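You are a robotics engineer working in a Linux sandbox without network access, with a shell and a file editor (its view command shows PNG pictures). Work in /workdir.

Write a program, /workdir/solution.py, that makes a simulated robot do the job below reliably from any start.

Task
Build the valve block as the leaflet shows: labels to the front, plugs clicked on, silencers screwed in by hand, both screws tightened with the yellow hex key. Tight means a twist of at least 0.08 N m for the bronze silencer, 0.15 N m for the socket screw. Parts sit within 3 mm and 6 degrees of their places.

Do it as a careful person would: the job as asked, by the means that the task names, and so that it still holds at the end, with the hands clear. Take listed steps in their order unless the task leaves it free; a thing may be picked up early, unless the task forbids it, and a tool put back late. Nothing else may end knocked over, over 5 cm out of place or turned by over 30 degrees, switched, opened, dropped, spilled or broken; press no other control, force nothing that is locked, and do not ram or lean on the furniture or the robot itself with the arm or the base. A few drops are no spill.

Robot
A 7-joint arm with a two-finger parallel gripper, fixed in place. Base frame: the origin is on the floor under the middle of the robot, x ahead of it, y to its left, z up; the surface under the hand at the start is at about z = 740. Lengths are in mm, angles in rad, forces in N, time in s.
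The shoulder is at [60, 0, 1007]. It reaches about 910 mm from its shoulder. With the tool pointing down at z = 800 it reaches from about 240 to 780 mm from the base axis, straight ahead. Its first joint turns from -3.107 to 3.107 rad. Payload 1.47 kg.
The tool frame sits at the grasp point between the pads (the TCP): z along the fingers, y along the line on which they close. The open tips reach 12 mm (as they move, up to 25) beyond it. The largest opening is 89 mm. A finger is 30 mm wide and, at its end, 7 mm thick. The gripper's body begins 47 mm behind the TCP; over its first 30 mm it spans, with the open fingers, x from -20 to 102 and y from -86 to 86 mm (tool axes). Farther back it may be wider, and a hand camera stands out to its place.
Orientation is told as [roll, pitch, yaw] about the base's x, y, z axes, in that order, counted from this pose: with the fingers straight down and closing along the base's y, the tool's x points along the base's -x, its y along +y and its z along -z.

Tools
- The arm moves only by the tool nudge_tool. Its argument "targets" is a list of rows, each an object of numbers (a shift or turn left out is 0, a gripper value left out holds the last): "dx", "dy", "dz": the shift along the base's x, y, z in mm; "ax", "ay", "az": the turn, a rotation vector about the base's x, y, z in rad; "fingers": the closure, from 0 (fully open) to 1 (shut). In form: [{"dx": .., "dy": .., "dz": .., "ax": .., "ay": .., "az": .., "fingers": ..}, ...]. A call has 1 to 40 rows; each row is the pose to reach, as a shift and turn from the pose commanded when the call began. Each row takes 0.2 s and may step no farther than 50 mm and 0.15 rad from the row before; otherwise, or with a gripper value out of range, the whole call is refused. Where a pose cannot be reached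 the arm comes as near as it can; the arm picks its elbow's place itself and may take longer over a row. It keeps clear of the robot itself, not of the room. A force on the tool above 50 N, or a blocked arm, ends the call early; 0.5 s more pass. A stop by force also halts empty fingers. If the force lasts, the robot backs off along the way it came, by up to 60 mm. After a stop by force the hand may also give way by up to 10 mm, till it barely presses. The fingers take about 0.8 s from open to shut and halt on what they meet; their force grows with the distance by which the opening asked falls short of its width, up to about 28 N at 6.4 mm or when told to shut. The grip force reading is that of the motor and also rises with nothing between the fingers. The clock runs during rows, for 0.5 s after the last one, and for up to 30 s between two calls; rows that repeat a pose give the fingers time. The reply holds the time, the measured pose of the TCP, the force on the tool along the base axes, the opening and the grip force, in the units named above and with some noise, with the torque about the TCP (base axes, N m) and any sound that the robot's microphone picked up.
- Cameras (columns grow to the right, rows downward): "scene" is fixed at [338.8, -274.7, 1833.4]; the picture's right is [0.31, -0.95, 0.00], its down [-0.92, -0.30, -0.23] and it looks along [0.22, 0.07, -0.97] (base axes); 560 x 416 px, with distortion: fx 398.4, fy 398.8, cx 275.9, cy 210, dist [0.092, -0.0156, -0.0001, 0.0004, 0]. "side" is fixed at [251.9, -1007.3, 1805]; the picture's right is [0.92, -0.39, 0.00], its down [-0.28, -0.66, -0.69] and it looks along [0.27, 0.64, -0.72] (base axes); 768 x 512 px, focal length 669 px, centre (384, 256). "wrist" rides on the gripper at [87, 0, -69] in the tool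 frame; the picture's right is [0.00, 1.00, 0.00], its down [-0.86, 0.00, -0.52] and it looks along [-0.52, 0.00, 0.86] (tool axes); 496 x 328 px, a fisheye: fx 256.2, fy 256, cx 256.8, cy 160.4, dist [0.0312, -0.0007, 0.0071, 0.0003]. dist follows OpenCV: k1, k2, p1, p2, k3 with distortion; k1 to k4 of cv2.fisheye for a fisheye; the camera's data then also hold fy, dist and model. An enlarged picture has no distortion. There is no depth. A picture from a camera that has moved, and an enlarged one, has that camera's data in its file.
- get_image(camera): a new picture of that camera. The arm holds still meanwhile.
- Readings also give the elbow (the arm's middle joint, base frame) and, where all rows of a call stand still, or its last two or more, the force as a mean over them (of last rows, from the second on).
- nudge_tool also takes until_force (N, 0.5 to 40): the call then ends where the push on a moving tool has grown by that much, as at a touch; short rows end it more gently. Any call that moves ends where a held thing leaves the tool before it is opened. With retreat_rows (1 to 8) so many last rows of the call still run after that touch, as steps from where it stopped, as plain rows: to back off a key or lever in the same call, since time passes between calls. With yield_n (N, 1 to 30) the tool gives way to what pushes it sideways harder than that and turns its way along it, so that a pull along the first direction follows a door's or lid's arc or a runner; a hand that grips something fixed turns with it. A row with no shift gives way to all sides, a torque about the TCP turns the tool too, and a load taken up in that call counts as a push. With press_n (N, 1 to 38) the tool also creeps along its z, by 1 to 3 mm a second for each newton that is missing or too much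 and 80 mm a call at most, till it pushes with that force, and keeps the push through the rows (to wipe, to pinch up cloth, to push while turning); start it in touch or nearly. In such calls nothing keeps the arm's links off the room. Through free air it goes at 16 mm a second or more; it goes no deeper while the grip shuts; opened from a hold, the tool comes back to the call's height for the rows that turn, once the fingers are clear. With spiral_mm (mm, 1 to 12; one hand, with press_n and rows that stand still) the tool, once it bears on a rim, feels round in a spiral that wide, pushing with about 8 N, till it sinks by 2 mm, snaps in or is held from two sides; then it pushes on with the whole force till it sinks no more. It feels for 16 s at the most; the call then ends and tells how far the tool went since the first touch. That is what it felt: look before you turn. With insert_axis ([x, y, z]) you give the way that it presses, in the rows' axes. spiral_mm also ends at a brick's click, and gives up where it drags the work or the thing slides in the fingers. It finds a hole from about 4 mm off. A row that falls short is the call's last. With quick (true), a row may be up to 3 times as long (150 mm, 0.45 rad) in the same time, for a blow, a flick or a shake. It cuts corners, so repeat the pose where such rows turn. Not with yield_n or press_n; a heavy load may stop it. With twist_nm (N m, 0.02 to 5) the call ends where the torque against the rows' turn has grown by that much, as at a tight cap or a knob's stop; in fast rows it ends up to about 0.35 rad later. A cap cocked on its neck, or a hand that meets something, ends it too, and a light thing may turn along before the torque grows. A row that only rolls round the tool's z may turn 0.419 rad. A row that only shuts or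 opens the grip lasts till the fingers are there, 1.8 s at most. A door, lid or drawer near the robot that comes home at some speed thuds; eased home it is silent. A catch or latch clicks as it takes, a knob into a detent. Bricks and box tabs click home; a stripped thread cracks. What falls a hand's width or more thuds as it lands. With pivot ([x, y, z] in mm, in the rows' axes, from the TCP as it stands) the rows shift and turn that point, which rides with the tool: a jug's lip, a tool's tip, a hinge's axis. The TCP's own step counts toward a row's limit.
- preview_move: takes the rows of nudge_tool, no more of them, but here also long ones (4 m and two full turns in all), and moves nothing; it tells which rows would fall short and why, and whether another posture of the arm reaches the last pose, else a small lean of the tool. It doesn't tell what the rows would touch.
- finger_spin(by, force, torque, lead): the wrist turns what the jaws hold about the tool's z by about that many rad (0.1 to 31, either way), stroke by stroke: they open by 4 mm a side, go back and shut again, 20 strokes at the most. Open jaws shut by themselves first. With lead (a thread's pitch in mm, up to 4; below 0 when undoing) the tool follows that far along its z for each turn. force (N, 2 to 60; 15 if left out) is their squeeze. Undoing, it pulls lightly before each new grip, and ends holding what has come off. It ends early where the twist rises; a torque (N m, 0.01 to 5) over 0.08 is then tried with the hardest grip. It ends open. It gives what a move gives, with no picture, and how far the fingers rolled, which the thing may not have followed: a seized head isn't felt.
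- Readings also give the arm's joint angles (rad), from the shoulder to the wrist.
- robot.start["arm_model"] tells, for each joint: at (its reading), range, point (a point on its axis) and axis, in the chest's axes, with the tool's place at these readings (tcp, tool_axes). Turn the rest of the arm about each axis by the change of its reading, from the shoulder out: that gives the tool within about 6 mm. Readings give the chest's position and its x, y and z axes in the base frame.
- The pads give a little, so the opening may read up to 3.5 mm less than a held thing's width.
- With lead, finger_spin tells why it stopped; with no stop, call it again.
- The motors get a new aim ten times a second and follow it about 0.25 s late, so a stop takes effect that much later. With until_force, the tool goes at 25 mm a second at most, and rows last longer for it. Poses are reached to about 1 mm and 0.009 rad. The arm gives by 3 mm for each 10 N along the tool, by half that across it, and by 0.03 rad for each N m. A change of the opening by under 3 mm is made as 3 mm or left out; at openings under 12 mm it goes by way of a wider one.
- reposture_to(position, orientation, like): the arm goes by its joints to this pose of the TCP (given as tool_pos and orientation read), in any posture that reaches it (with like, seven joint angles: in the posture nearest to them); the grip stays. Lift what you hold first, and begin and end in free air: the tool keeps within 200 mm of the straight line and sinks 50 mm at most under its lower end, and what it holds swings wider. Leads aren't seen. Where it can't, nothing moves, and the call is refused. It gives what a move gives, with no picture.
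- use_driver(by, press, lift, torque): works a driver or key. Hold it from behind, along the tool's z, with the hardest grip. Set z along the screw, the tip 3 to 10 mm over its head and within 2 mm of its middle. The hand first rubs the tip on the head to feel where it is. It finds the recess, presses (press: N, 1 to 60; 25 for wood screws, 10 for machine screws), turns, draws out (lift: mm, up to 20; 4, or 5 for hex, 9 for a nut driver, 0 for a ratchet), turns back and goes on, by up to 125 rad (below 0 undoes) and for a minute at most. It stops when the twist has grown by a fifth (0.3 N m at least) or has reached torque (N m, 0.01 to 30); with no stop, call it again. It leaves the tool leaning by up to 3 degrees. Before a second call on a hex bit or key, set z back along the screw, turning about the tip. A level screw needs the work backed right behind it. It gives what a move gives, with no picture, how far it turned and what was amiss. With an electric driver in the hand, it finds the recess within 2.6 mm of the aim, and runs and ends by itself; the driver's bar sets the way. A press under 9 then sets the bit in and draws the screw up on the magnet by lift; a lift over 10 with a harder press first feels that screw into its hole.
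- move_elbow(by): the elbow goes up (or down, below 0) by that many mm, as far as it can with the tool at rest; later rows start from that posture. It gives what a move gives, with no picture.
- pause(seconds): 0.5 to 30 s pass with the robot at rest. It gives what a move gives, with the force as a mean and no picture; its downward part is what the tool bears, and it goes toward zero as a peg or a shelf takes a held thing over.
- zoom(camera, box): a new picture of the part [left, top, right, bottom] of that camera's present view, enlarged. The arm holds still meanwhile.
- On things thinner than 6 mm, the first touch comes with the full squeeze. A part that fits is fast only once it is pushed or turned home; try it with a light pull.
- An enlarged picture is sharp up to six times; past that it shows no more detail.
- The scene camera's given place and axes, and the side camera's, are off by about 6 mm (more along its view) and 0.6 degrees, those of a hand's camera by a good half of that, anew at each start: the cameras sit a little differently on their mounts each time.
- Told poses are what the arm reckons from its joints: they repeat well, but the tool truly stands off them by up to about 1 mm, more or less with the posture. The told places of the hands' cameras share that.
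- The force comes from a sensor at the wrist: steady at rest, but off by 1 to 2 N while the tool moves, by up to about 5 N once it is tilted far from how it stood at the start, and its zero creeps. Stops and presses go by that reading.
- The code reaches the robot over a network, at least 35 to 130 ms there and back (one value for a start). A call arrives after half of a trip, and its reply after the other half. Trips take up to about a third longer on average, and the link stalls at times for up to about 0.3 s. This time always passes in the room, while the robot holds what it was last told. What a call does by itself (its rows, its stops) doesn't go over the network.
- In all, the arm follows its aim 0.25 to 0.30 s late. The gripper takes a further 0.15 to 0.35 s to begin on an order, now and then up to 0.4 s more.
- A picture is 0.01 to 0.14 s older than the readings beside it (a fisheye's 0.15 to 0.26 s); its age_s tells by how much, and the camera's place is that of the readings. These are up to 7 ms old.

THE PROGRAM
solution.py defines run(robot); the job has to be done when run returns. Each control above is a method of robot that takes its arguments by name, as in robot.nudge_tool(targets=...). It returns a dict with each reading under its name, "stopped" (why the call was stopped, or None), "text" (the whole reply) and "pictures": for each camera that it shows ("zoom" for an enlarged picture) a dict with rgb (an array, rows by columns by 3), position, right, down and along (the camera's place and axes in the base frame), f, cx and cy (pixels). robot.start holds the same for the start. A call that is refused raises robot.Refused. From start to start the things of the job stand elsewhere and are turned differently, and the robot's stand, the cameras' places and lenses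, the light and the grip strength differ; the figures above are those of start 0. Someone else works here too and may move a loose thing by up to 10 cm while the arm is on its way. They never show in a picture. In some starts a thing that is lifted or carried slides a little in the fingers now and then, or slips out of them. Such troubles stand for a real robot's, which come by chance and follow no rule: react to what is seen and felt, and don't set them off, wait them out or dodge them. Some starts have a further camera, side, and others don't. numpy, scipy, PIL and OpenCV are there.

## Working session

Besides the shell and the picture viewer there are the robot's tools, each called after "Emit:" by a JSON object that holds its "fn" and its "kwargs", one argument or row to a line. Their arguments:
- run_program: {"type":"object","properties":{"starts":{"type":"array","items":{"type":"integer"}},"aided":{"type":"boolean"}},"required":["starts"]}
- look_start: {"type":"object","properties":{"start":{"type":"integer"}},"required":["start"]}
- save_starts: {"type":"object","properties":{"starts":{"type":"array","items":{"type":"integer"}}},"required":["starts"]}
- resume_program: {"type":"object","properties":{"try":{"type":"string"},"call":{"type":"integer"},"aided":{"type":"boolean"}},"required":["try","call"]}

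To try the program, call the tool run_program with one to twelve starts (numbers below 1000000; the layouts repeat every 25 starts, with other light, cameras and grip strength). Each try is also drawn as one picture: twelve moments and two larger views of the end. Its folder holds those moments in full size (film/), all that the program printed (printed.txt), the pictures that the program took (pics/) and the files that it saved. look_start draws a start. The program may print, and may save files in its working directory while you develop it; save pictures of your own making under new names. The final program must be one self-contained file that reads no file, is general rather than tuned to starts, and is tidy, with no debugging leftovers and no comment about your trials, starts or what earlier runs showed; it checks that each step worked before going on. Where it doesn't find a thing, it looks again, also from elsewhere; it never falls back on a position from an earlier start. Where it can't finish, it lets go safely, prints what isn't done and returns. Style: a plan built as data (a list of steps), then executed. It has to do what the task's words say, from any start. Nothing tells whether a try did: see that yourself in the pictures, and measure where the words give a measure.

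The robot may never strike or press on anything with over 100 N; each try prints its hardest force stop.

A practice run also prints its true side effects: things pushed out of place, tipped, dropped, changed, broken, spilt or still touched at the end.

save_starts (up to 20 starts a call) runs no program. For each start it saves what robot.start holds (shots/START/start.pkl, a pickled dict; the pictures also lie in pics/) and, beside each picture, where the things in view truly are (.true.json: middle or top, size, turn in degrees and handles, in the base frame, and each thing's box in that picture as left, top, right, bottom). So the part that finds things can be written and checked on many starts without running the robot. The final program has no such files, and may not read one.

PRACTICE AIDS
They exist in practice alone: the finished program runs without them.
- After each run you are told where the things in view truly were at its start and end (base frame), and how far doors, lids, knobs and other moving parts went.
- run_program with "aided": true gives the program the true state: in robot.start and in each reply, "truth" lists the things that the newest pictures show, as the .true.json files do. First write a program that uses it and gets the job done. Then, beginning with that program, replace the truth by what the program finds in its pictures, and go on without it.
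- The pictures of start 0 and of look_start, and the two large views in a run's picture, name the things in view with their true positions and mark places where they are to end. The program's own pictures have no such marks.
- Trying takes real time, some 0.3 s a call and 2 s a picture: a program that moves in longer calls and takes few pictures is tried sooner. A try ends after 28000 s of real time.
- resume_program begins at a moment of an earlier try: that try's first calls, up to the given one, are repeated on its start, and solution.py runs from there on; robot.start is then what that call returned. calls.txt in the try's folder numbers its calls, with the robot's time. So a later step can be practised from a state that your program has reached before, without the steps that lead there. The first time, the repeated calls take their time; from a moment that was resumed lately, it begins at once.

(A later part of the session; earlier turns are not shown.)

```bash
cd /workdir; cat src/h_plan.py; cat dev/L.sh; cat dev/lib.py; cat dev/v.py
```

```text
# ---------------------------------------------------------------- room to move, and grips

# The hand behind its fingers, with some room to spare: palm, body, wrist, camera and the camera's bracket.
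HAND = Shape(block(52, 116, -80, -42), block(88, 124, -175, -72), rod(52, -290, -170),
             block(56, 56, -80, -42, (82, 0)), block(110, 60, -150, -72, (74, 0)))
CAMERA = np.array([87.0, 0.0, -69.0])
SIGHT = np.array([-0.36, 0.0, 0.933])       # a line of sight from the camera that passes the fingers
HOVER = 55.0            # how far over a grip the hand stops to look
STEEPEST = 1.25         # the most that the hand is tilted at the bench

# A way to hold a kind: the axis that the fingers close along, the width there, the point to centre the pads on,
# and how far the finger tips should and must reach past that point. The first is the one that it is mounted with.
Hold = namedtuple('Hold', 'axis width heart reach least')
HOLDS = {
    VALVE: (Hold(Y, 52, (0, 0, 19), 9, -2), Hold(X, 22, (0, 0, 19), 9, -2), Hold(Z, 34, (0, -14, 17), 9, -2)),
    BLANK: (Hold(Y, 52, (0, 0, 19), 9, -2), Hold(X, 22, (0, 0, 19), 9, -2), Hold(Z, 34, (0, 0, 17), 9, -2)),
    PLUG: (Hold(Y, 20, (0, 0, 14), 8, -4), Hold(X, 18, (0, 0, 14), 8, -4)),
    BAR: (Hold(Y, 26, (44, 0, 8), 5, 1), Hold(Y, 26, (0, 0, 8), 5, -1), Hold(Z, 14, (0, 0, 7), 8, -1)),
    SILENCER: (Hold(X, 19, (0, 0, 23), 7, 1), Hold(X, 20, (0, 0, 8), 7, 1), Hold(Z, 39, (0, 0, 12.5), 6, 1)),
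    SCREW: (Hold(X, 13, (0, 0, 4), 3, -1), Hold(turn(X * 0.15) @ Z, 25, (0, 0, -4.5), 3, -1)),
    KEY: (Hold(X, 76, (0, 0, 97), 9, 3), Hold(Y, 16, (0, 0, 97), 9, 3), Hold(X, 7, (0, 0, 60), 4, 1)),
}
STYLES = [(aside, shallow) for aside in (0, -12, 12) for shallow in (False, True)]       # of a grip where room is short
SEATED = (Z, 2.1)       # the plane that the fingers stay above when a thing is on its seat or in a holder
# `pose` is the thing's, `grip` the tool's in the thing's frame, and `goal` where to set it down for a new grip.
Pick = namedtuple('Pick', 'pose hold grip opening goal')


class Trouble(Exception):
    """A move did not go as planned; the step may be tried again."""


def tilt_of(frame):
    """How far a tool is from pointing straight down."""
    return math.acos(np.clip(-frame[2, 2], -1, 1))


def opened(width, by=8.0):
    return min(width + by, WIDEST)


class Room:
    """The bench, and points on the things that are in the way. Distances to them count as `leeway` mm more."""

    def __init__(self, things, leeway=0.0):
        clouds = [carry(thing.pose, thing.shape.cloud) for thing in things]
        self.points = np.vstack([np.zeros((0, 3)), *clouds])
        self.shyness = np.concatenate([[], *(np.full(len(cloud), 10.0 * (thing.kind is LEAFLET) - leeway)
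                                             for thing, cloud in zip(things, clouds))])

    def around(self, shape, frame, far=30.0):
        """How far a placed shape is from the nearest thing, or `far` if that is less."""
        corners = carry(frame, shape.hull)
        near = ((self.points > corners.min(0) - far - 10) & (self.points < corners.max(0) + far + 10)).all(1)
        return (shape.distance(carry(invert(frame), self.points[near])) - self.shyness[near]).min(initial=far)

    def for_hand(self, tool, opening):
        """The room that the hand has at this pose; negative if the arm cannot put it there."""
        over_bench = carry(tool, HAND.hull)[:, 2].min() - BENCH
        if over_bench < 0 or joints_for(tool) is None:
            return -1.0
        return min(over_bench + 3, self.around(HAND, tool) * 1.5, self.around(fingers(round(opening)), tool))

    def for_load(self, tool, opening, load):
        """The room that the hand has, with the things that it holds placed in the tool frame."""
        parts = [Placed(HAND, np.eye(4)), Placed(fingers(round(opening)), np.eye(4)), *load]
        return min(self.around(shape, tool @ frame) for shape, frame in parts)

    def takes(self, tool, opening, rise=HOVER, least=2.0):
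        """Whether the hand can come straight down to this pose."""
        return self.for_hand(tool, opening) >= least and joints_for(shifted(tool, Z * rise)) is not None


def variants(kind, frame):
    """The poses of a kind that look the same as this one; of a round thing that lies, those with a nearly level x axis."""
    count = kind.folds or 12
    angles = [math.tau * step / count for step in range(count)]
    if not kind.folds and abs(frame[2, 2]) < 0.99:
        angles = [heading(frame[2, :2]) + side + roll for roll in (0, -0.25, 0.25) for side in (-QUARTER, QUARTER)]
    return [frame @ pose(axes=turn(Z * angle)) for angle in angles]


def floor_of(kind, axes):
    """The plane, in a thing's frame, that the fingers must stay above when it is set down with these axes."""
    return axes[2], (kind.shape.hull @ axes[2]).min() + 2


def grip_with(kind, hold, axes, floors, aside=0, shallow=False):
    """The tool's pose in a thing's frame that keeps the finger tips off the floors, or None.

    The pads are to lie as near as may be to so far `aside` of the hold's heart, and to reach deep unless `shallow`.
    """
    across, closing, along = axes.T
    least = hold.least + (0 if kind.folds or hold.axis[2] else 4 * (1 - abs(along[2])))     # well past a round side's middle
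    shifts = np.arange(-12, 13, 2)
    reach = np.full(len(shifts), float(least + 2 if shallow else max(hold.reach, least + 1)))
    for up, height in floors:
        free = up @ hold.heart + shifts * (up @ across) - 15 * abs(up @ across) - (hold.width / 2 + 12) * abs(up @ closing)
        reach = np.minimum(reach, (free - height) / max(-up @ along, 0.02))
    best = np.argmax(100 * (reach >= least) + reach - 0.25 * np.abs(shifts - aside))
    if reach[best] < least or any(up @ along > 0.05 for up, _ in floors):
        return None
    return pose(hold.heart + shifts[best] * across + (reach[best] - tip_depth(hold.width)) * along, axes)


def approaches(thing):
    """The ways in which the hand can meet a thing as it lies: its pose, the hold, and the tool's axes in its frame."""
    kind = thing.kind
    for frame, hold, side in itertools.product(variants(kind, thing.pose), HOLDS[kind], (1, -1)):
        if abs(frame[2, :3] @ hold.axis) < 0.6 and (side > 0 or kind.folds or hold.axis[2]):
            for angle in np.radians(np.arange(0, 360, 5)):
                along = turn(hold.axis * angle) @ (X if hold.axis[2] else -Z)
                axes = np.c_[np.cross(side * hold.axis, along), side * hold.axis, along]
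                if tilt_of(frame[:3, :3] @ axes) <= STEEPEST:
                    yield frame, hold, axes


def picks(thing, rest, room, joints, styles=STYLES[:1]):
    """The picks that there is room for and after which the thing can be put into a rest, the best first.

    With no rest, the thing is to be mounted.
    """
    kind = thing.kind
    floors = [SEATED if rest is None or thing.pose[2, 2] > 0.99 else floor_of(kind, rest)]
    rest = np.eye(3) if rest is None else rest
    floors += [floor_of(kind, rest)]
    for style in styles:
        found = []
        for frame, hold, axes in approaches(thing):
            grip = grip_with(kind, hold, axes, [floor_of(kind, frame[:3, :3]), *floors], *style)
            posture = None if grip is None or abs(rest[2] @ hold.axis) > 0.05 else joints_for(frame @ grip)
            if posture is not None and HAND.distance(carry(invert(grip), kind.shape.hull)).min() > 3:
                tilts = np.array([tilt_of(frame @ grip), tilt_of(rest @ axes)])
                cost = (tilts @ (1 + tilts) + 0.03 * np.abs(posture - joints).sum()
                        + 0.5 * (hold is not HOLDS[kind][0]) + 0.2 * (kind.folds == 1 and grip[0, 0] < 0))
                found.append((cost, frame, hold, grip))
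        for least, spare in ((5, 14), (2, 14), (1.5, 7)):
            for _, frame, hold, grip in sorted(found, key=lambda option: option[0]):
                if room.takes(frame @ grip, opened(hold.width, spare), least=least):
                    yield Pick(frame, hold, grip, opened(hold.width, spare), None)


def free_spots(room, kind, near):
    """Places within easy reach where the bench has room for a thing of this kind, the nearest first."""
    spots = [np.array([x, y, BENCH]) for x in range(420, 701, 40) for y in range(-440, 441, 40)]
    spots = sorted((spot for spot in spots if norm(spot[:2] - SHOULDER[:2]) < 640), key=lambda spot: norm(spot - near))
    free = (spot for spot in spots if np.linalg.norm(room.points[:, :2] - spot[:2], axis=1).min() > kind.shape.radius + 30)
    return list(itertools.islice(free, 12))


def clears_bench(kind, hold, grip, rest):
    """Whether the hand stays over the bench when it sets a thing down in this rest."""
    hull = np.vstack([HAND.hull, fingers(round(opened(hold.width))).hull])
    return carry(kind.standing(rest, Z, BENCH) @ grip, hull)[:, 2].min() > BENCH + 0.5


def put_down(kind, hold, grip, rest, room, spots, joints):
    """Where on these spots the hand can set down what it holds, in this rest, the easiest first at each spot."""
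    for spot in spots:
        frames = [kind.standing(turn(Z * step * math.pi / 8) @ rest, spot, BENCH) for step in range(16)]
        postures = [(frame, joints_for(frame @ grip, STRETCH - 10)) for frame in frames]
        for frame, _ in sorted((pair for pair in postures if pair[1] is not None), key=lambda pair: norm(pair[1] - joints)):
            if room.takes(frame @ grip, opened(hold.width), least=4):
                yield frame


def plan_pick(world, thing, serves, joints):
    """A pick whose grip `serves` the work to come; or else one that brings the thing nearer to such a pick; or None."""
    kind, room, verdicts = thing.kind, Room(world.besides(thing)), {}
    spots = free_spots(room, kind, thing.middle)

    def direct(thing):
        for pick in picks(thing, None, room, joints):
            way = (pick.hold.width, *np.round(pick.grip, 2).ravel())
            if way not in verdicts:
                verdicts[way] = serves(pick.hold, pick.grip)
            if verdicts[way]:
                return pick
        return None

    def distinct(thing, rest, styles):
        taken = []
        for pick in picks(thing, rest, room, joints, styles):
            if clears_bench(kind, pick.hold, pick.grip, rest) and all(np.abs(pick.grip - other)[:3, :3].max() > 0.2 for other in taken):
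                taken.append(pick.grip)
                yield pick

    def plan(thing, regrips, effort, styles=STYLES[:1]):
        if not regrips:
            return direct(thing)
        for rest in kind.stations[:1] if regrips == 1 else kind.stations:
            for pick in itertools.islice(distinct(thing, rest, styles), 4):
                goals = put_down(kind, pick.hold, pick.grip, rest, room, spots, joints_for(pick.pose @ pick.grip))
                for goal in itertools.islice(goals, 24):
                    askew = (Thing(kind, swung(goal, carry(goal, kind.heart), Z * angle)) for angle in (-0.12, 0.12))
                    if next(effort) < 200 and all(plan(each, regrips - 1, effort) for each in askew):
                        return pick._replace(goal=goal)
        return None

    def topplings():
        for pick in picks(thing, thing.pose[:3, :3], room, joints, STYLES):
            for leaning in (pick.pose[:3, :3] @ turn(pick.hold.axis * lean) for lean in (1, -1)):
                if tilt_of(leaning @ pick.grip[:3, :3]) < 1.1:
                    yield from (pick._replace(goal=goal) for goal in put_down(kind, pick.hold, pick.grip, leaning, room, spots, joints))

    if not kind.folds and thing.pose[2, 2] < -0.5:      # no grip on a round thing that stands on its head can turn it over
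        return next(topplings(), None)
    return next(filter(None, (plan(thing, regrips, itertools.count(), STYLES) for regrips in range(4))), None)


def drags(thing, room, joints):
    """Where the shut finger tips can bear on a thing's top, and the shifts that draw it into the open; the best first."""
    kind, heart = thing.kind, carry(thing.pose, thing.kind.heart)
    top = np.r_[heart[:2], carry(thing.pose, corners_of(kind.shape.pieces[0]))[:, 2].max()]
    rolling = np.cross(thing.pose[:3, 2], Z) * (not kind.folds)     # the way in which it would roll from under the tips
    shifts = [35 * (way - 0.72 * rolling * (rolling @ way)) for way in map(level, np.arange(16) * math.pi / 8)]
    tight = min(room.around(kind.shape, thing.pose), 3) - 0.5

    def gain(shift):
        reach = norm((heart + shift - SHOULDER)[:2])
        return room.around(kind.shape, shifted(thing.pose, shift), 45) - 0.2 * abs(reach - 480) - 0.1 * shift @ thing.pose[:3, 2]

    found = []
    for yaw, aside, lean in itertools.product(np.arange(24) * math.pi / 12, (0, -6, 6, -11, 11), (0, 0.5)):
        tool = hand_down(top + aside * level(yaw) + Z * tip_depth(0), yaw)
        tool = swung(tool, top, np.cross(level(heading(top - SHOULDER)), Z) * lean)
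        if room.takes(tool, 0, least=1.5):
            cost = 4 * lean + abs(aside) / 11 - abs(rolling @ level(yaw)) + 0.05 * np.abs(joints_for(tool) - joints).sum()
            found.append((cost - 0.3 * min(room.for_hand(tool, 0), 5), tool))
    for shift in sorted(shifts, key=gain, reverse=True):
        if all(room.around(kind.shape, shifted(thing.pose, shift * share)) > tight for share in (0.3, 0.6, 1)):
            for _, tool in sorted(found, key=lambda pair: pair[0]):
                if all(room.takes(shifted(tool, shift * share), 0, least=1.5) for share in (0.5, 1)):
                    yield tool, shift


def arcs(room, tool, about, opening, first, last):
    """The unbroken runs of angles between two bounds through which the tool can swing about an upright."""
    runs, before = [[]], None
    for angle in np.arange(first, last + 0.01, math.pi / 24):
        swing = swung(tool, about, Z * angle)
        joints = joints_for(swing) if room.takes(swing, opening, 36) else None
        if joints is None or before is not None and np.abs(joints - before).max() > 0.6:
            runs.append([])
        runs[-1] += [] if joints is None else [angle]
        before = joints
    return runs


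def sector(room, tool, about, opening):
    """The highest and the lowest angle of the widest swing, of a little over half a turn at most, about an upright."""
    widest = max(arcs(room, tool, about, opening, -HALF, 2.5 * HALF), key=len)[:48] or [0.0]
    spare = max(0, len(widest) - 29) // 2
    return widest[-1 - spare], widest[spare]


def seat_for(seat, kind, room, hold, grip):
    """The like of a seat at which there is room to mount a thing with this grip, and to turn it; or None."""
    if kind in (SILENCER, SCREW, KEY):
        if tilt_of(seat @ grip) > 0.85 or not any(hold is each for each in HOLDS[kind][:1 + (kind is KEY)]):
            return None
        high, low = sector(room, shifted(seat @ grip, Z * 3), seat[:3, 3], hold.width if kind is KEY else opened(hold.width))
        return swung(seat, seat[:3, 3], Z * high) if high - low > (2.0 if kind is KEY else 0.5) else None
    if hold is not HOLDS[kind][0] or tilt_of(seat @ grip) > 0.2 or kind is BAR and grip[0, 0] < 0:
        return None
    return next((frame for frame in sorted(variants(kind, seat), key=lambda frame: -(frame @ grip)[:3, 0] @ seat[:3, 0])
                 if room.takes(frame @ grip, opened(hold.width))), None)


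def route(room, start, goal, joints, opening, load):
    """The lowest clear way between two poses: straight up to one pose, by the joints to another, and straight down.

    Gives those two poses, or None.
    """
    def lowest(tool):
        parts = [Placed(HAND, np.eye(4)), Placed(fingers(round(opening)), np.eye(4)), *load]
        return min(carry(tool @ frame, shape.hull)[:, 2].min() for shape, frame in parts)

    def raised(tool, height):
        up, inward = shifted(tool, Z * max(height - lowest(tool), 0)), -level(heading(tool[:3, 3] - SHOULDER))
        drawn = (shifted(up, inward * by) for by in range(0, 240, 12))
        return tool if height < lowest(tool) + 3 else next((each for each in drawn if joints_for(each, roll_limit=4) is not None), None)

    def clear(tools, least):
        return all(room.for_load(tool, opening, load) >= least and lowest(tool) > BENCH + 10 for tool in tools)

    margins = [min(room.for_load(end, opening, load) - 1, 8) for end in (start, goal)]
    for height in BENCH + np.arange(55, 400, 22):
        first, last = raised(start, height), raised(goal, height)
        if first is None or last is None or joints_for(last) is None:
            continue
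        before = joints if first is start else joints_for(first, roll_limit=4)
        swing = joints_for(last) - before
        shares = np.linspace(0, 1, 2 + int(norm(swing * [30, 30, 15, 25, 12, 15, 8])))
        if (clear(between(start, first, 15), margins[0]) and clear(between(goal, last, 15), margins[1])
                and clear((tool_at(before + share * swing) for share in shares), 12)):
            return first, last
    return None


def viewpoints(point, distance, side, joints):
    """Poses from which the hand's camera sees a point from a distance, and from one side if given; the best first."""
    found = []
    for step, nod, lean in itertools.product(range(16), (0, 0.3, -0.3), (0, 0.35, 0.7)):
        axes = turn(np.cross(level(heading(point - SHOULDER)), Z) * lean) @ turn(Z * step * math.pi / 8) @ HAND_DOWN @ turn(Y * nod)
        tool = pose(point - axes @ (CAMERA + distance * SIGHT), axes)
        posture = joints_for(tool, STRETCH - 5)
        if posture is not None:
            wanted = -Z if side is None else -0.8 * Z - 0.6 * level(side)
            found.append((norm(axes @ SIGHT - wanted) * (1 if side is None else 3) + 0.6 * tilt_of(tool)
                          + 0.05 * np.abs(posture - joints).sum(), tool))
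    return [tool for _, tool in sorted(found, key=lambda pair: pair[0])]
L(){ awk -v a=$2 -v b=$3 '$1>=a && $1<=b' runs/$1/log.txt | sed 's/stopped in row [0-9]*: the //; s/force on the tool changed by as much as was asked/F/' | cut -c1-${4:-170}; }
import pickle,sys,glob,time
def trace(*a): pass
exec(''.join(open(f).read() for f in sorted(glob.glob('/workdir/src/*.py'))))
np.set_printoptions(suppress=True,linewidth=160)
def eye_of(s):
    S=pickle.load(open(f'/workdir/shots/{s}/start.pkl','rb'))
    return Eye(S['pictures']['wrist'],pose(S['tool_pos'],Rotation.from_euler('xyz',S['orientation']).as_matrix()@HAND_DOWN))
EYE=eye_of(0); EYE.mount=twist(np.array([86.1404,-3.2006,-65.0843,-0.4224,-0.4336,1.5315])); EYE.cast=np.array([1.01,1,1.17],np.float32)
def load(n): return pickle.load(open(glob.glob('/workdir/runs/%03d_*/log.pkl'%n)[0],'rb'))
def loads(n,s): return pickle.load(open('/workdir/runs/%03d_start%d/log.pkl'%(n,s),'rb'))
def V_(l,eye=None): return View(l['pic'],pose(l['p'],l['R']),l['opening'],eye or EYE)
def overlay(v,items,k=1,gain=1,screens=()):
    im=cv2.resize(np.clip(v.rgb*float(gain),0,255).astype(np.uint8),None,fx=k,fy=k,interpolation=cv2.INTER_CUBIC)
    for (shape,frame),c in zip(items,itertools.cycle([(0,255,0),(255,0,255),(0,255,255)])):
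        p=v.edges(shape,frame,screens)[0]
        for u in v.pixels(p): cv2.circle(im,tuple(int(t) for t in np.round((u+.5)*k-.5)),1 if k>1 else 0,c,-1)
    return im
PCOL=np.array([(0,0,0),(120,120,120),(255,255,255),(0,0,0),(0,80,255),(0,0,130),(255,0,0),(255,130,0),(255,255,0),(160,160,0),(120,60,20)],np.uint8)
def paintmap(v):
    P=v.paints*np.array([.01,.5,1,1,1,.9,1,1,1,.8,.7])[:,None,None]; im=PCOL[P.argmax(0)]; im[P.max(0)<=0]=(0,255,0); im[np.abs(P).max(0)==0]=(0,70,0); return im
def out(ims,name='/workdir/view/a.png',cols=None,size=None):
    if size: ims=[cv2.resize(i,(size,size),interpolation=cv2.INTER_AREA) for i in ims]
    h=max(i.shape[0] for i in ims); w=max(i.shape[1] for i in ims); ims=[np.pad(i,((0,h-i.shape[0]),(0,w-i.shape[1]),(0,0))) for i in ims]
    cols=cols or len(ims); ims=list(ims)+[np.zeros_like(ims[0])]*(-len(ims)%cols)
    cv2.imwrite(name,np.vstack([np.hstack(ims[i:i+cols]) for i in range(0,len(ims),cols)])[...,::-1])
def survey(s):
    L=loads(19,s); e=eye_of(s); c=np.median(np.vstack([l['pic']['rgb'].reshape(-1,3) for l in L[:4]]),0); e.cast=(c/c[1]).astype(np.float32)
    return L,[V_(l,e) for l in L]
K={k.name:k for k in KINDS}
def rundir(r): return glob.glob('/workdir/runs/%s*'%r)[0] if not r[-1].isdigit() or '_' not in r else '/workdir/runs/'+r
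def recs(r): return {d['call']:d for d in pickle.load(open(rundir(r)+'/views.pkl','rb'))}
def getview(r,call):
    """view, world, held Placed at a call of a run"""
    d=recs(r)[call]; e=eye_of(0); e.mount,e.cast=d['mount'],d['cast']
    fs=sorted(glob.glob(rundir(r)+'/pics/*_zoom.png'),key=lambda f:int(f.split('/')[-1].split('_')[0])); idx=sorted(recs(r)).index(call); f=fs[len(fs)-len(recs(r))+idx]
    v=View(dict(rgb=cv2.imread(f)[...,::-1].copy(),f=d['f'],cx=d['cx'],cy=d['cy']),d['tool'],d['opening'],e)
    W=World()
    for n,p,fx in d['things']:
        t=Thing(K[n],p); t.fixed=fx; W.things.append(t)
    held=d['held'] and Thing(K[d['held'][0]],d['tool']@d['held'][1])
    return v,W,held
def shown(r,call,k=1.5,plain=False):
    v,W,held=getview(r,call); T=W.things+([held] if held else [])
    g=min(2.5,150/np.percentile(v.rgb,70)); im=cv2.resize(np.clip(v.rgb*float(g),0,255).astype(np.uint8),None,fx=k,fy=k,interpolation=cv2.INTER_CUBIC)
    for t in [] if plain else T:
        p=v.edges(t.shape,t.pose,[o for o in T if o is not t])[0]
        for u in v.pixels(p): cv2.circle(im,tuple(int(x) for x in np.round((u+.5)*k-.5)),1 if k>1.2 else 0,(255,0,255) if t is held else (0,255,0),-1)
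    cv2.putText(im,str(call),(3,14),0,0.5,(255,255,0),1); return im
"""v.py RUN k cols call[p] ..."""
exec(open('/workdir/dev/lib.py').read())
out([shown(sys.argv[1],int(c.rstrip('p')),float(sys.argv[2]),c.endswith('p')) for c in sys.argv[4:]],cols=int(sys.argv[3]))
```

```bash
cd /workdir; . dev/L.sh; L 029_start125 590 700 200 | grep -v " over " | head -120; python3 dev/v.py 029_start125 0.6 4 1035 1038 1041 1044
```

```text
 592 1040.8 wind 2.383 0.030 [ 0.5 -0.3  2.6] None
 597 1047.2 measured screw [ 0.16  0.35 -0.  ] [-0.08 -0.26  0.89][ 0.    -0.001  0.002] P(a182 s1.00 p0.83 e0.96 m81)
 597 1047.2 ==== step 20 tighten the left screw with the key cpu 88
 600 1052.1 examined hex key <[ 710.1 -445.9  747.7] yaw 2.10 zz 1.00> P(a1633 s1.00 p0.93 e0.84 m260) [(0, 0), (3, 0)]
 600 1052.1 pick hex key <[ 710.4 -446.4  747.4] yaw -1.04 zz 1.00> 16 <[ -6.8   0.  111.5] yaw 3.14 zz -0.91> None
 603 1056.5 before closing P(a1317 s1.00 p0.87 e0.93 m293) 1.579
 606 1060.7 REFUSED reposture_to it found no way there; nothing moved
 611 1067.8 base manifold [ 0.04 -0.94  0.02] P(a2622 s0.26 p0.97 e0.99 m643)
 611 1067.8 tip 0.020 116.211
 611 1067.8 held 1 [ 8.45  0.33 -4.11][ 0.003 -0.01   0.019] P(a405 s0.32 p0.69 e0.79 m107) P(a707 s0.49 p0.98 e0.93 m207)
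 616 1075.6 !! tighten the left screw with the key: the hex key did not touch its seat
 616 1075.6 REFUSED reposture_to it found no way there; nothing moved
 621 1083.2 base manifold [-0.94 -0.23 -0.03] P(a9124 s0.72 p0.97 e0.96 m1363)
 621 1083.2 tip 0.070 114.445
 621 1083.2 held 0 [-0.71  0.07 -0.65][-0.001  0.064  0.   ] P(a408 s0.33 p0.71 e0.85 m137) P(a408 s0.33 p0.71 e0.85 m137)
 622 1084.5 !! tighten the left screw with the key: the hex key has slid in the fingers
 626 1088.4 base key holder [ 0.39 -0.42  0.02] P(a5364 s1.00 p1.00 e0.96 m940)
 626 1088.4 tip -0.005 124.112
 626 1088.4 held 0 [ 0.47 -0.01 -0.51][-0.001  0.021  0.   ] P(a415 s0.35 p0.77 e0.84 m139) P(a415 s0.35 p0.77 e0.84 m139)
 629 1092.1 rim 3.551 None
 631 1093.1 base key holder [ 0.55  1.42 -0.03] P(a5335 s1.00 p1.00 e0.99 m958)
 631 1093.1 tip 0.000 113.393
 631 1093.1 held 0 [ 0.47 -0.04 -0.43][-0.001 -0.001  0.   ] P(a612 s0.51 p0.84 e0.84 m159) P(a612 s0.51 p0.84 e0.84 m159)
 634 1097.9 tap [0. 0. 0.] [ 0.45  0.24 39.1 ] [ 0.3 -0.2 -0.1]
 637 1099.9 base key holder [ 0.86  1.78 -0.02] P(a5324 s1.00 p1.00 e0.99 m958)
 637 1099.9 tip 0.000 113.524
 637 1099.9 held 0 [ 0.46 -0.01 -0.43][-0.     0.003  0.   ] P(a612 s0.51 p0.84 e0.84 m158) P(a612 s0.51 p0.84 e0.84 m158)
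 639 1103.7 tap [-0.3 -0.3  0. ] [-0.56 -0.62 38.32] [ 0.5 -0.5 -0.3]
 642 1105.7 base key holder [ 0.95  1.69 -0.02] P(a5323 s1.00 p1.00 e0.99 m960)
 642 1105.7 tip 0.000 117.661
 642 1105.7 held 0 [ 0.44 -0.07 -0.38][ 0.    -0.008  0.   ] P(a609 s0.50 p0.84 e0.85 m163) P(a609 s0.50 p0.84 e0.85 m163)
 645 1110.8 tap [-0.3  0.6  0. ] [ 0.84  0.62 38.25] [ 0.2 -0.3 -0.2]
 648 1112.8 base key holder [ 0.51  1.02 -0.02] P(a5307 s1.00 p1.00 e0.99 m961)
 648 1112.8 tip -0.005 114.160
 648 1112.8 held 0 [ 0.44  0.05 -0.38][-0.    -0.004  0.   ] P(a607 s0.49 p0.84 e0.85 m163) P(a607 s0.49 p0.84 e0.85 m163)
 650 1116.7 tap [-0.9  0.6  0. ] [-0.85  0.53 37.79] [ 0.4 -0.3 -0.3]
 653 1118.7 base key holder [ 0.91  1.09 -0.01] P(a5299 s1.00 p1.00 e0.99 m959)
 653 1118.7 tip 0.000 110.542
 653 1118.7 held 0 [ 0.49 -0.07 -0.36][ 0.001 -0.011  0.   ] P(a603 s0.48 p0.88 e0.87 m173) P(a603 s0.48 p0.88 e0.87 m173)
 655 1122.8 tap [ 0.6 -1.2  0. ] [ 0.76 -1.17 37.42] [ 0.5 -0.4 -0.1]
 658 1124.8 base key holder [ 0.63  1.37 -0.02] P(a5322 s1.00 p1.00 e0.98 m952)
 658 1124.8 tip 0.000 116.082
 658 1124.8 held 0 [ 0.4   0.1  -0.35][-0.001 -0.01   0.   ] P(a600 s0.47 p0.88 e0.88 m175) P(a600 s0.47 p0.88 e0.88 m175)
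 661 1129.8 tap [-0.3  1.8  0. ] [-0.25  1.88 36.72] [ 0.7 -0.3 -0.1]
 664 1131.8 base key holder [ 0.67  1.6  -0.01] P(a5321 s1.00 p1.00 e0.99 m956)
 664 1131.8 tip 0.000 116.432
 664 1131.8 held 0 [ 0.45 -0.06 -0.43][ 0.    -0.017  0.002] P(a583 s0.44 p0.92 e0.90 m182) P(a583 s0.44 p0.92 e0.90 m182)
 667 1137.1 tap [-1.2 -0.9  0. ] [-1.28 -1.04 36.45] [ 0.4 -0.4  0. ]
 670 1139.2 base key holder [0.6  0.18 0.01] P(a5292 s1.00 p1.00 e0.99 m954)
 670 1139.2 tip -0.005 117.845
 670 1139.2 held 0 [ 0.47 -0.05 -0.35][ 0.001 -0.001  0.001] P(a582 s0.44 p0.91 e0.91 m184) P(a582 s0.44 p0.91 e0.91 m184)
 673 1144.1 tap [2.1 0.  0. ] [ 2.06 -0.34 35.73] [ 0.4 -0.6 -0.4]
 676 1146.1 base key holder [ 0.1   0.92 -0.02] P(a5302 s1.00 p1.00 e0.99 m957)
 676 1146.1 tip -0.005 118.993
 676 1146.1 held 0 [ 0.23 -0.04 -0.21][ 0.001  0.005 -0.   ] P(a583 s0.45 p0.92 e0.91 m184) P(a583 s0.45 p0.92 e0.91 m184)
 679 1151.3 tap [-2.1  0.6  0. ] [-1.56  0.13 35.52] [ 0.6 -0.3 -0.1]
 682 1153.3 base key holder [ 0.47  1.73 -0.04] P(a5302 s1.00 p1.00 e0.98 m944)
 682 1153.3 tip -0.005 115.093
 682 1153.3 held 0 [ 0.21  0.13 -0.26][-0.001 -0.003 -0.   ] P(a582 s0.44 p0.92 e0.92 m189) P(a582 s0.44 p0.92 e0.92 m189)
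 685 1158.7 tap [ 0.3 -2.1  0. ] [ 0.58 -1.7  35.38] [ 0.3 -0.4  0. ]
 688 1160.7 base key holder [ 0.32  1.8  -0.04] P(a5316 s1.00 p1.00 e0.97 m938)
 688 1160.7 tip 0.000 114.766
 688 1160.7 held 0 [ 0.26  0.1  -0.18][-0.002 -0.001  0.   ] P(a581 s0.44 p0.92 e0.92 m190) P(a581 s0.44 p0.92 e0.92 m190)
 691 1166.0 tap [1.5 1.8 0. ] [ 1.77  2.5  35.18] [ 0.3 -0.4 -0.1]
 694 1168.1 base key holder [ 0.4   0.93 -0.02] P(a5292 s1.00 p1.00 e0.99 m959)
 694 1168.1 tip -0.005 109.835
 694 1168.1 held 0 [ 0.28 -0.1  -0.25][-0.001 -0.013  0.004] P(a550 s0.42 p0.96 e0.94 m197) P(a550 s0.42 p0.96 e0.94 m197)
 697 1173.5 tap [-2.1  1.8  0. ] [-1.58  1.62 34.68] [ 0.7 -0.2  0. ]
 700 1175.5 base key holder [ 0.48  0.81 -0.02] P(a5299 s1.00 p1.00 e0.99 m958)
 700 1175.5 tip 0.000 116.491
 700 1175.5 held 0 [ 0.27 -0.06 -0.24][ 0.    -0.005  0.003] P(a547 s0.41 p0.96 e0.96 m201) P(a547 s0.41 p0.96 e0.96 m201)
```

View /workdir/view/a.png

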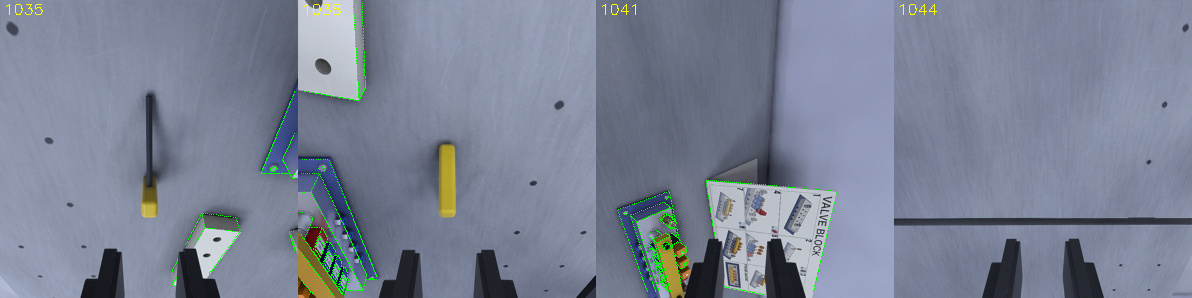

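```bash
cd /workdir; . dev/L.sh; L 029_start128 640 830 190 | grep -v " over \| base \| wind " | head -90; python3 dev/v.py 029_start125 1.2 3 611 611p 603
```

```text
 658 1141.4 tip 0.010 73.023
 658 1141.4 held 1 [ 2.53 -0.13 -5.43][ 0.004 -0.022  0.009] P(a2932 s0.89 p0.78 e0.72 m308) P(a2944 s0.91 p0.96 e0.96 m568)
 659 1144.0 !! tighten the right screw with the key: the hex key has slid in the fingers
 662 1146.7 tip 0.020 85.591
 662 1146.7 held 0 [-2.25  0.04 -0.04][0.003 0.024 0.002] P(a2955 s0.91 p0.96 e0.95 m577) P(a2955 s0.91 p0.96 e0.95 m577)
 666 1152.4 rim -0.427 F
 669 1154.5 tip -0.005 82.035
 669 1154.5 held 0 [-0.29  0.23 -0.01][-0.001  0.002 -0.002] P(a2960 s0.91 p0.96 e0.90 m542) P(a2960 s0.91 p0.96 e0.90 m542)
 672 1158.4 tap [0. 0. 0.] [0.78 0.18 5.06] [-0.3 -1.2  0.8]
 699 1186.5 measured screw [ 0.07 -0.4  -0.02] [ 0.13 -0.13  2.08][-0.001  0.001  0.023] P(a166 s1.00 p0.79 e0.94 m76)
 703 1190.8 measured screw [-0.36  0.12  0.01] [ 0.02  0.03 -0.04][-0.001  0.    -0.005] P(a182 s1.00 p0.80 e0.98 m83)
 703 1190.8 ==== step 22 put the key back cpu 93
 707 1199.7 >> heard: thud
 711 1205.7 noticed hex key <[ 460.3 -440.7  743.5] yaw -3.14 zz 0.05> P(a2310 s1.00 p0.91 e0.99 m521)
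 714 1213.5 examined hex key <[ 459.9 -441.3  743.5] yaw 3.14 zz 0.05> P(a1228 s0.58 p0.96 e0.71 m222) []
 714 1213.5 pick hex key <[ 459.8 -440.4  743.7] yaw 3.14 zz 0.05> 7 <[ 0.  18.4 75.4] yaw 1.57 zz -0.94> None
 717 1218.3 before closing P(a1060 s0.48 p0.98 e0.92 m315) 0.633
 724 1227.8 tip 0.060 94.257
 724 1227.8 held 0 [-0.47 -0.2   0.24][ 0.001  0.067 -0.   ] P(a406 s0.20 p1.00 e0.88 m153) P(a406 s0.20 p1.00 e0.88 m153)
 725 1229.0 !! put the key back: the hex key has slid in the fingers
 729 1233.9 held 0 [-0.67 -0.08  0.01][ 0.     0.018 -0.002] P(a670 s0.32 p0.95 e0.89 m228) P(a670 s0.32 p0.95 e0.89 m228)
 737 1246.7 examined hex key <[ 391.6 -308.   743.7] yaw 2.36 zz 0.05> P(a1989 s1.00 p0.96 e0.98 m522) []
 737 1246.7 pick hex key <[ 391.6 -308.   743.9] yaw 2.36 zz 0.04> 76 <[ 0. 11. 98.] yaw 1.57 zz -0.09> <[ 351.4 -348.6  743.5] yaw 2.36 zz 0.05>
 740 1251.8 before closing P(a1664 s1.00 p0.91 e0.81 m358) 0.871
 742 1255.3 >> held thing left the tool
 743 1256.3 !! put the key back: the hex key slipped out of the fingers
 747 1263.1 noticed hex key <[ 387.8 -311.7  743.7] yaw 2.36 zz 0.05> P(a2430 s1.00 p0.96 e0.90 m502)
 749 1266.3 examined hex key <[ 386.  -311.   743.8] yaw 2.35 zz 0.04> P(a2913 s1.00 p0.97 e0.95 m577) [(396, 191)]
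 749 1266.3 pick hex key <[ 385.9 -311.1  743.9] yaw 2.35 zz 0.04> 76 <[ 0.  11.1 98. ] yaw -1.57 zz -0.09> <[ 351.4 -348.6  743.5] yaw 2.36 zz 0.05>
 752 1271.6 before closing P(a3273 s1.00 p0.85 e0.96 m536) 0.489
 756 1276.2 held 0 [-0.11 -0.08  0.42][-0.    -0.007  0.001] P(a2971 s0.91 p0.93 e0.82 m470) P(a2971 s0.91 p0.93 e0.82 m470)
 764 1290.5 examined hex key <[ 352.9 -348.1  743.5] yaw 2.36 zz 0.05> P(a2161 s1.00 p0.94 e0.94 m513) []
 764 1290.5 pick hex key <[ 352.9 -348.1  743.4] yaw 2.36 zz 0.05> 76 <[ 0.  15.2 99.3] yaw 1.57 zz -0.87> None
 767 1294.9 before closing P(a2306 s1.00 p0.94 e0.91 m501) 0.228
 774 1303.7 tip 0.055 95.455
 774 1303.7 held 0 [-0.27 -0.06  0.51][ 0.001 -0.053  0.   ] P(a406 s0.18 p0.99 e0.99 m199) P(a406 s0.18 p0.99 e0.99 m199)
 775 1304.9 !! put the key back: the hex key has slid in the fingers
 778 1306.9 tip 0.000 86.852
 778 1306.9 held 0 [-0.34 -0.05  0.36][ 0.001 -0.01   0.   ] P(a432 s0.18 p0.99 e0.99 m208) P(a432 s0.18 p0.99 e0.99 m208)
 781 1310.5 rim 3.623 None
 783 1311.5 tip 0.000 77.409
 783 1311.5 held 0 [-0.41 -0.01  0.31][ 0.001 -0.001  0.   ] P(a443 s0.19 p0.97 e0.99 m210) P(a443 s0.19 p0.97 e0.99 m210)
 786 1315.2 tap [0. 0. 0.] [ 0.24 -0.85 45.74] [-0.8 -0.5  0.9]
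 789 1317.2 tip -0.020 72.116
 789 1317.2 held 0 [ 1.31 -0.02  0.46][ 0.001 -0.014  0.   ] P(a437 s0.18 p0.98 e0.99 m214) P(a437 s0.18 p0.98 e0.99 m214)
 791 1320.1 tap [0.  0.3 0. ] [ 0.83  0.46 44.46] [-0.5 -0.6  1.4]
 794 1322.1 tip 0.005 78.444
 794 1322.1 held 0 [-0.27  0.22  0.36][-0.002 -0.002 -0.   ] P(a437 s0.18 p0.98 e0.99 m212) P(a437 s0.18 p0.98 e0.99 m212)
 797 1332.8 tap [-0.6  0.3  0. ] [-0.88  0.74  1.92] [-3.  -0.1  0.1]
 800 1335.2 examined hex key <[ 731.8 -365.   747.9] yaw 1.26 zz 1.00> P(a2862 s1.00 p0.95 e0.94 m484) [(0, 0)]
 800 1335.2 ==== step 23 check the finished block cpu 102
 804 1342.3 measured silencer [ 0.28  0.08 -0.  ] [-0.01 -0.06  0.11][ 0.003 -0.001  0.002] P(a527 s1.00 p0.94 e0.94 m280)
 805 1342.3 measured plug [ 0.21  0.   -0.  ] [-0.71  0.14  0.36][ 0.008 -0.02   0.004] P(a655 s1.00 p0.97 e0.70 m109)
 806 1342.3 measured plug [ 0.09  0.14 -0.  ] [-0.02 -0.25  0.25][ 0.003 -0.014 -0.015] P(a558 s1.00 p0.98 e0.85 m120)
 807 1342.3 measured clamp bar [-0.1   0.35 -0.01] [ 0.36 -0.79  0.28][0.006 0.002 0.   ] P(a3805 s1.00 p0.95 e0.93 m911)
 808 1342.3 measured screw [0.3  0.32 0.  ] [-0.13 -0.38  0.02][-0.001 -0.001  0.001] P(a180 s1.00 p0.79 e0.97 m82)
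 812 1348.3 measured silencer [-0.74 -0.    0.01] [0.04 0.04 0.09][ 0.001  0.001 -0.001] P(a525 s1.00 p0.95 e0.95 m284)
 813 1348.3 measured plug [0. 0. 0.] [ 0.2  -0.14  0.35][0.007 0.023 0.006] P(a650 s1.00 p0.98 e0.74 m117)
 814 1348.3 measured clamp bar [-0.68 -0.09  0.02] [ 0.78 -0.66  0.38][ 0.003 -0.005 -0.002] P(a3960 s1.00 p0.92 e0.93 m920)
 815 1348.3 measured screw [-0.49 -0.13  0.01] [ 0.07 -0.06  0.07][ 0.001  0.001 -0.001] P(a180 s1.00 p0.78 e0.98 m82)
 817 1353.6 !! done
```

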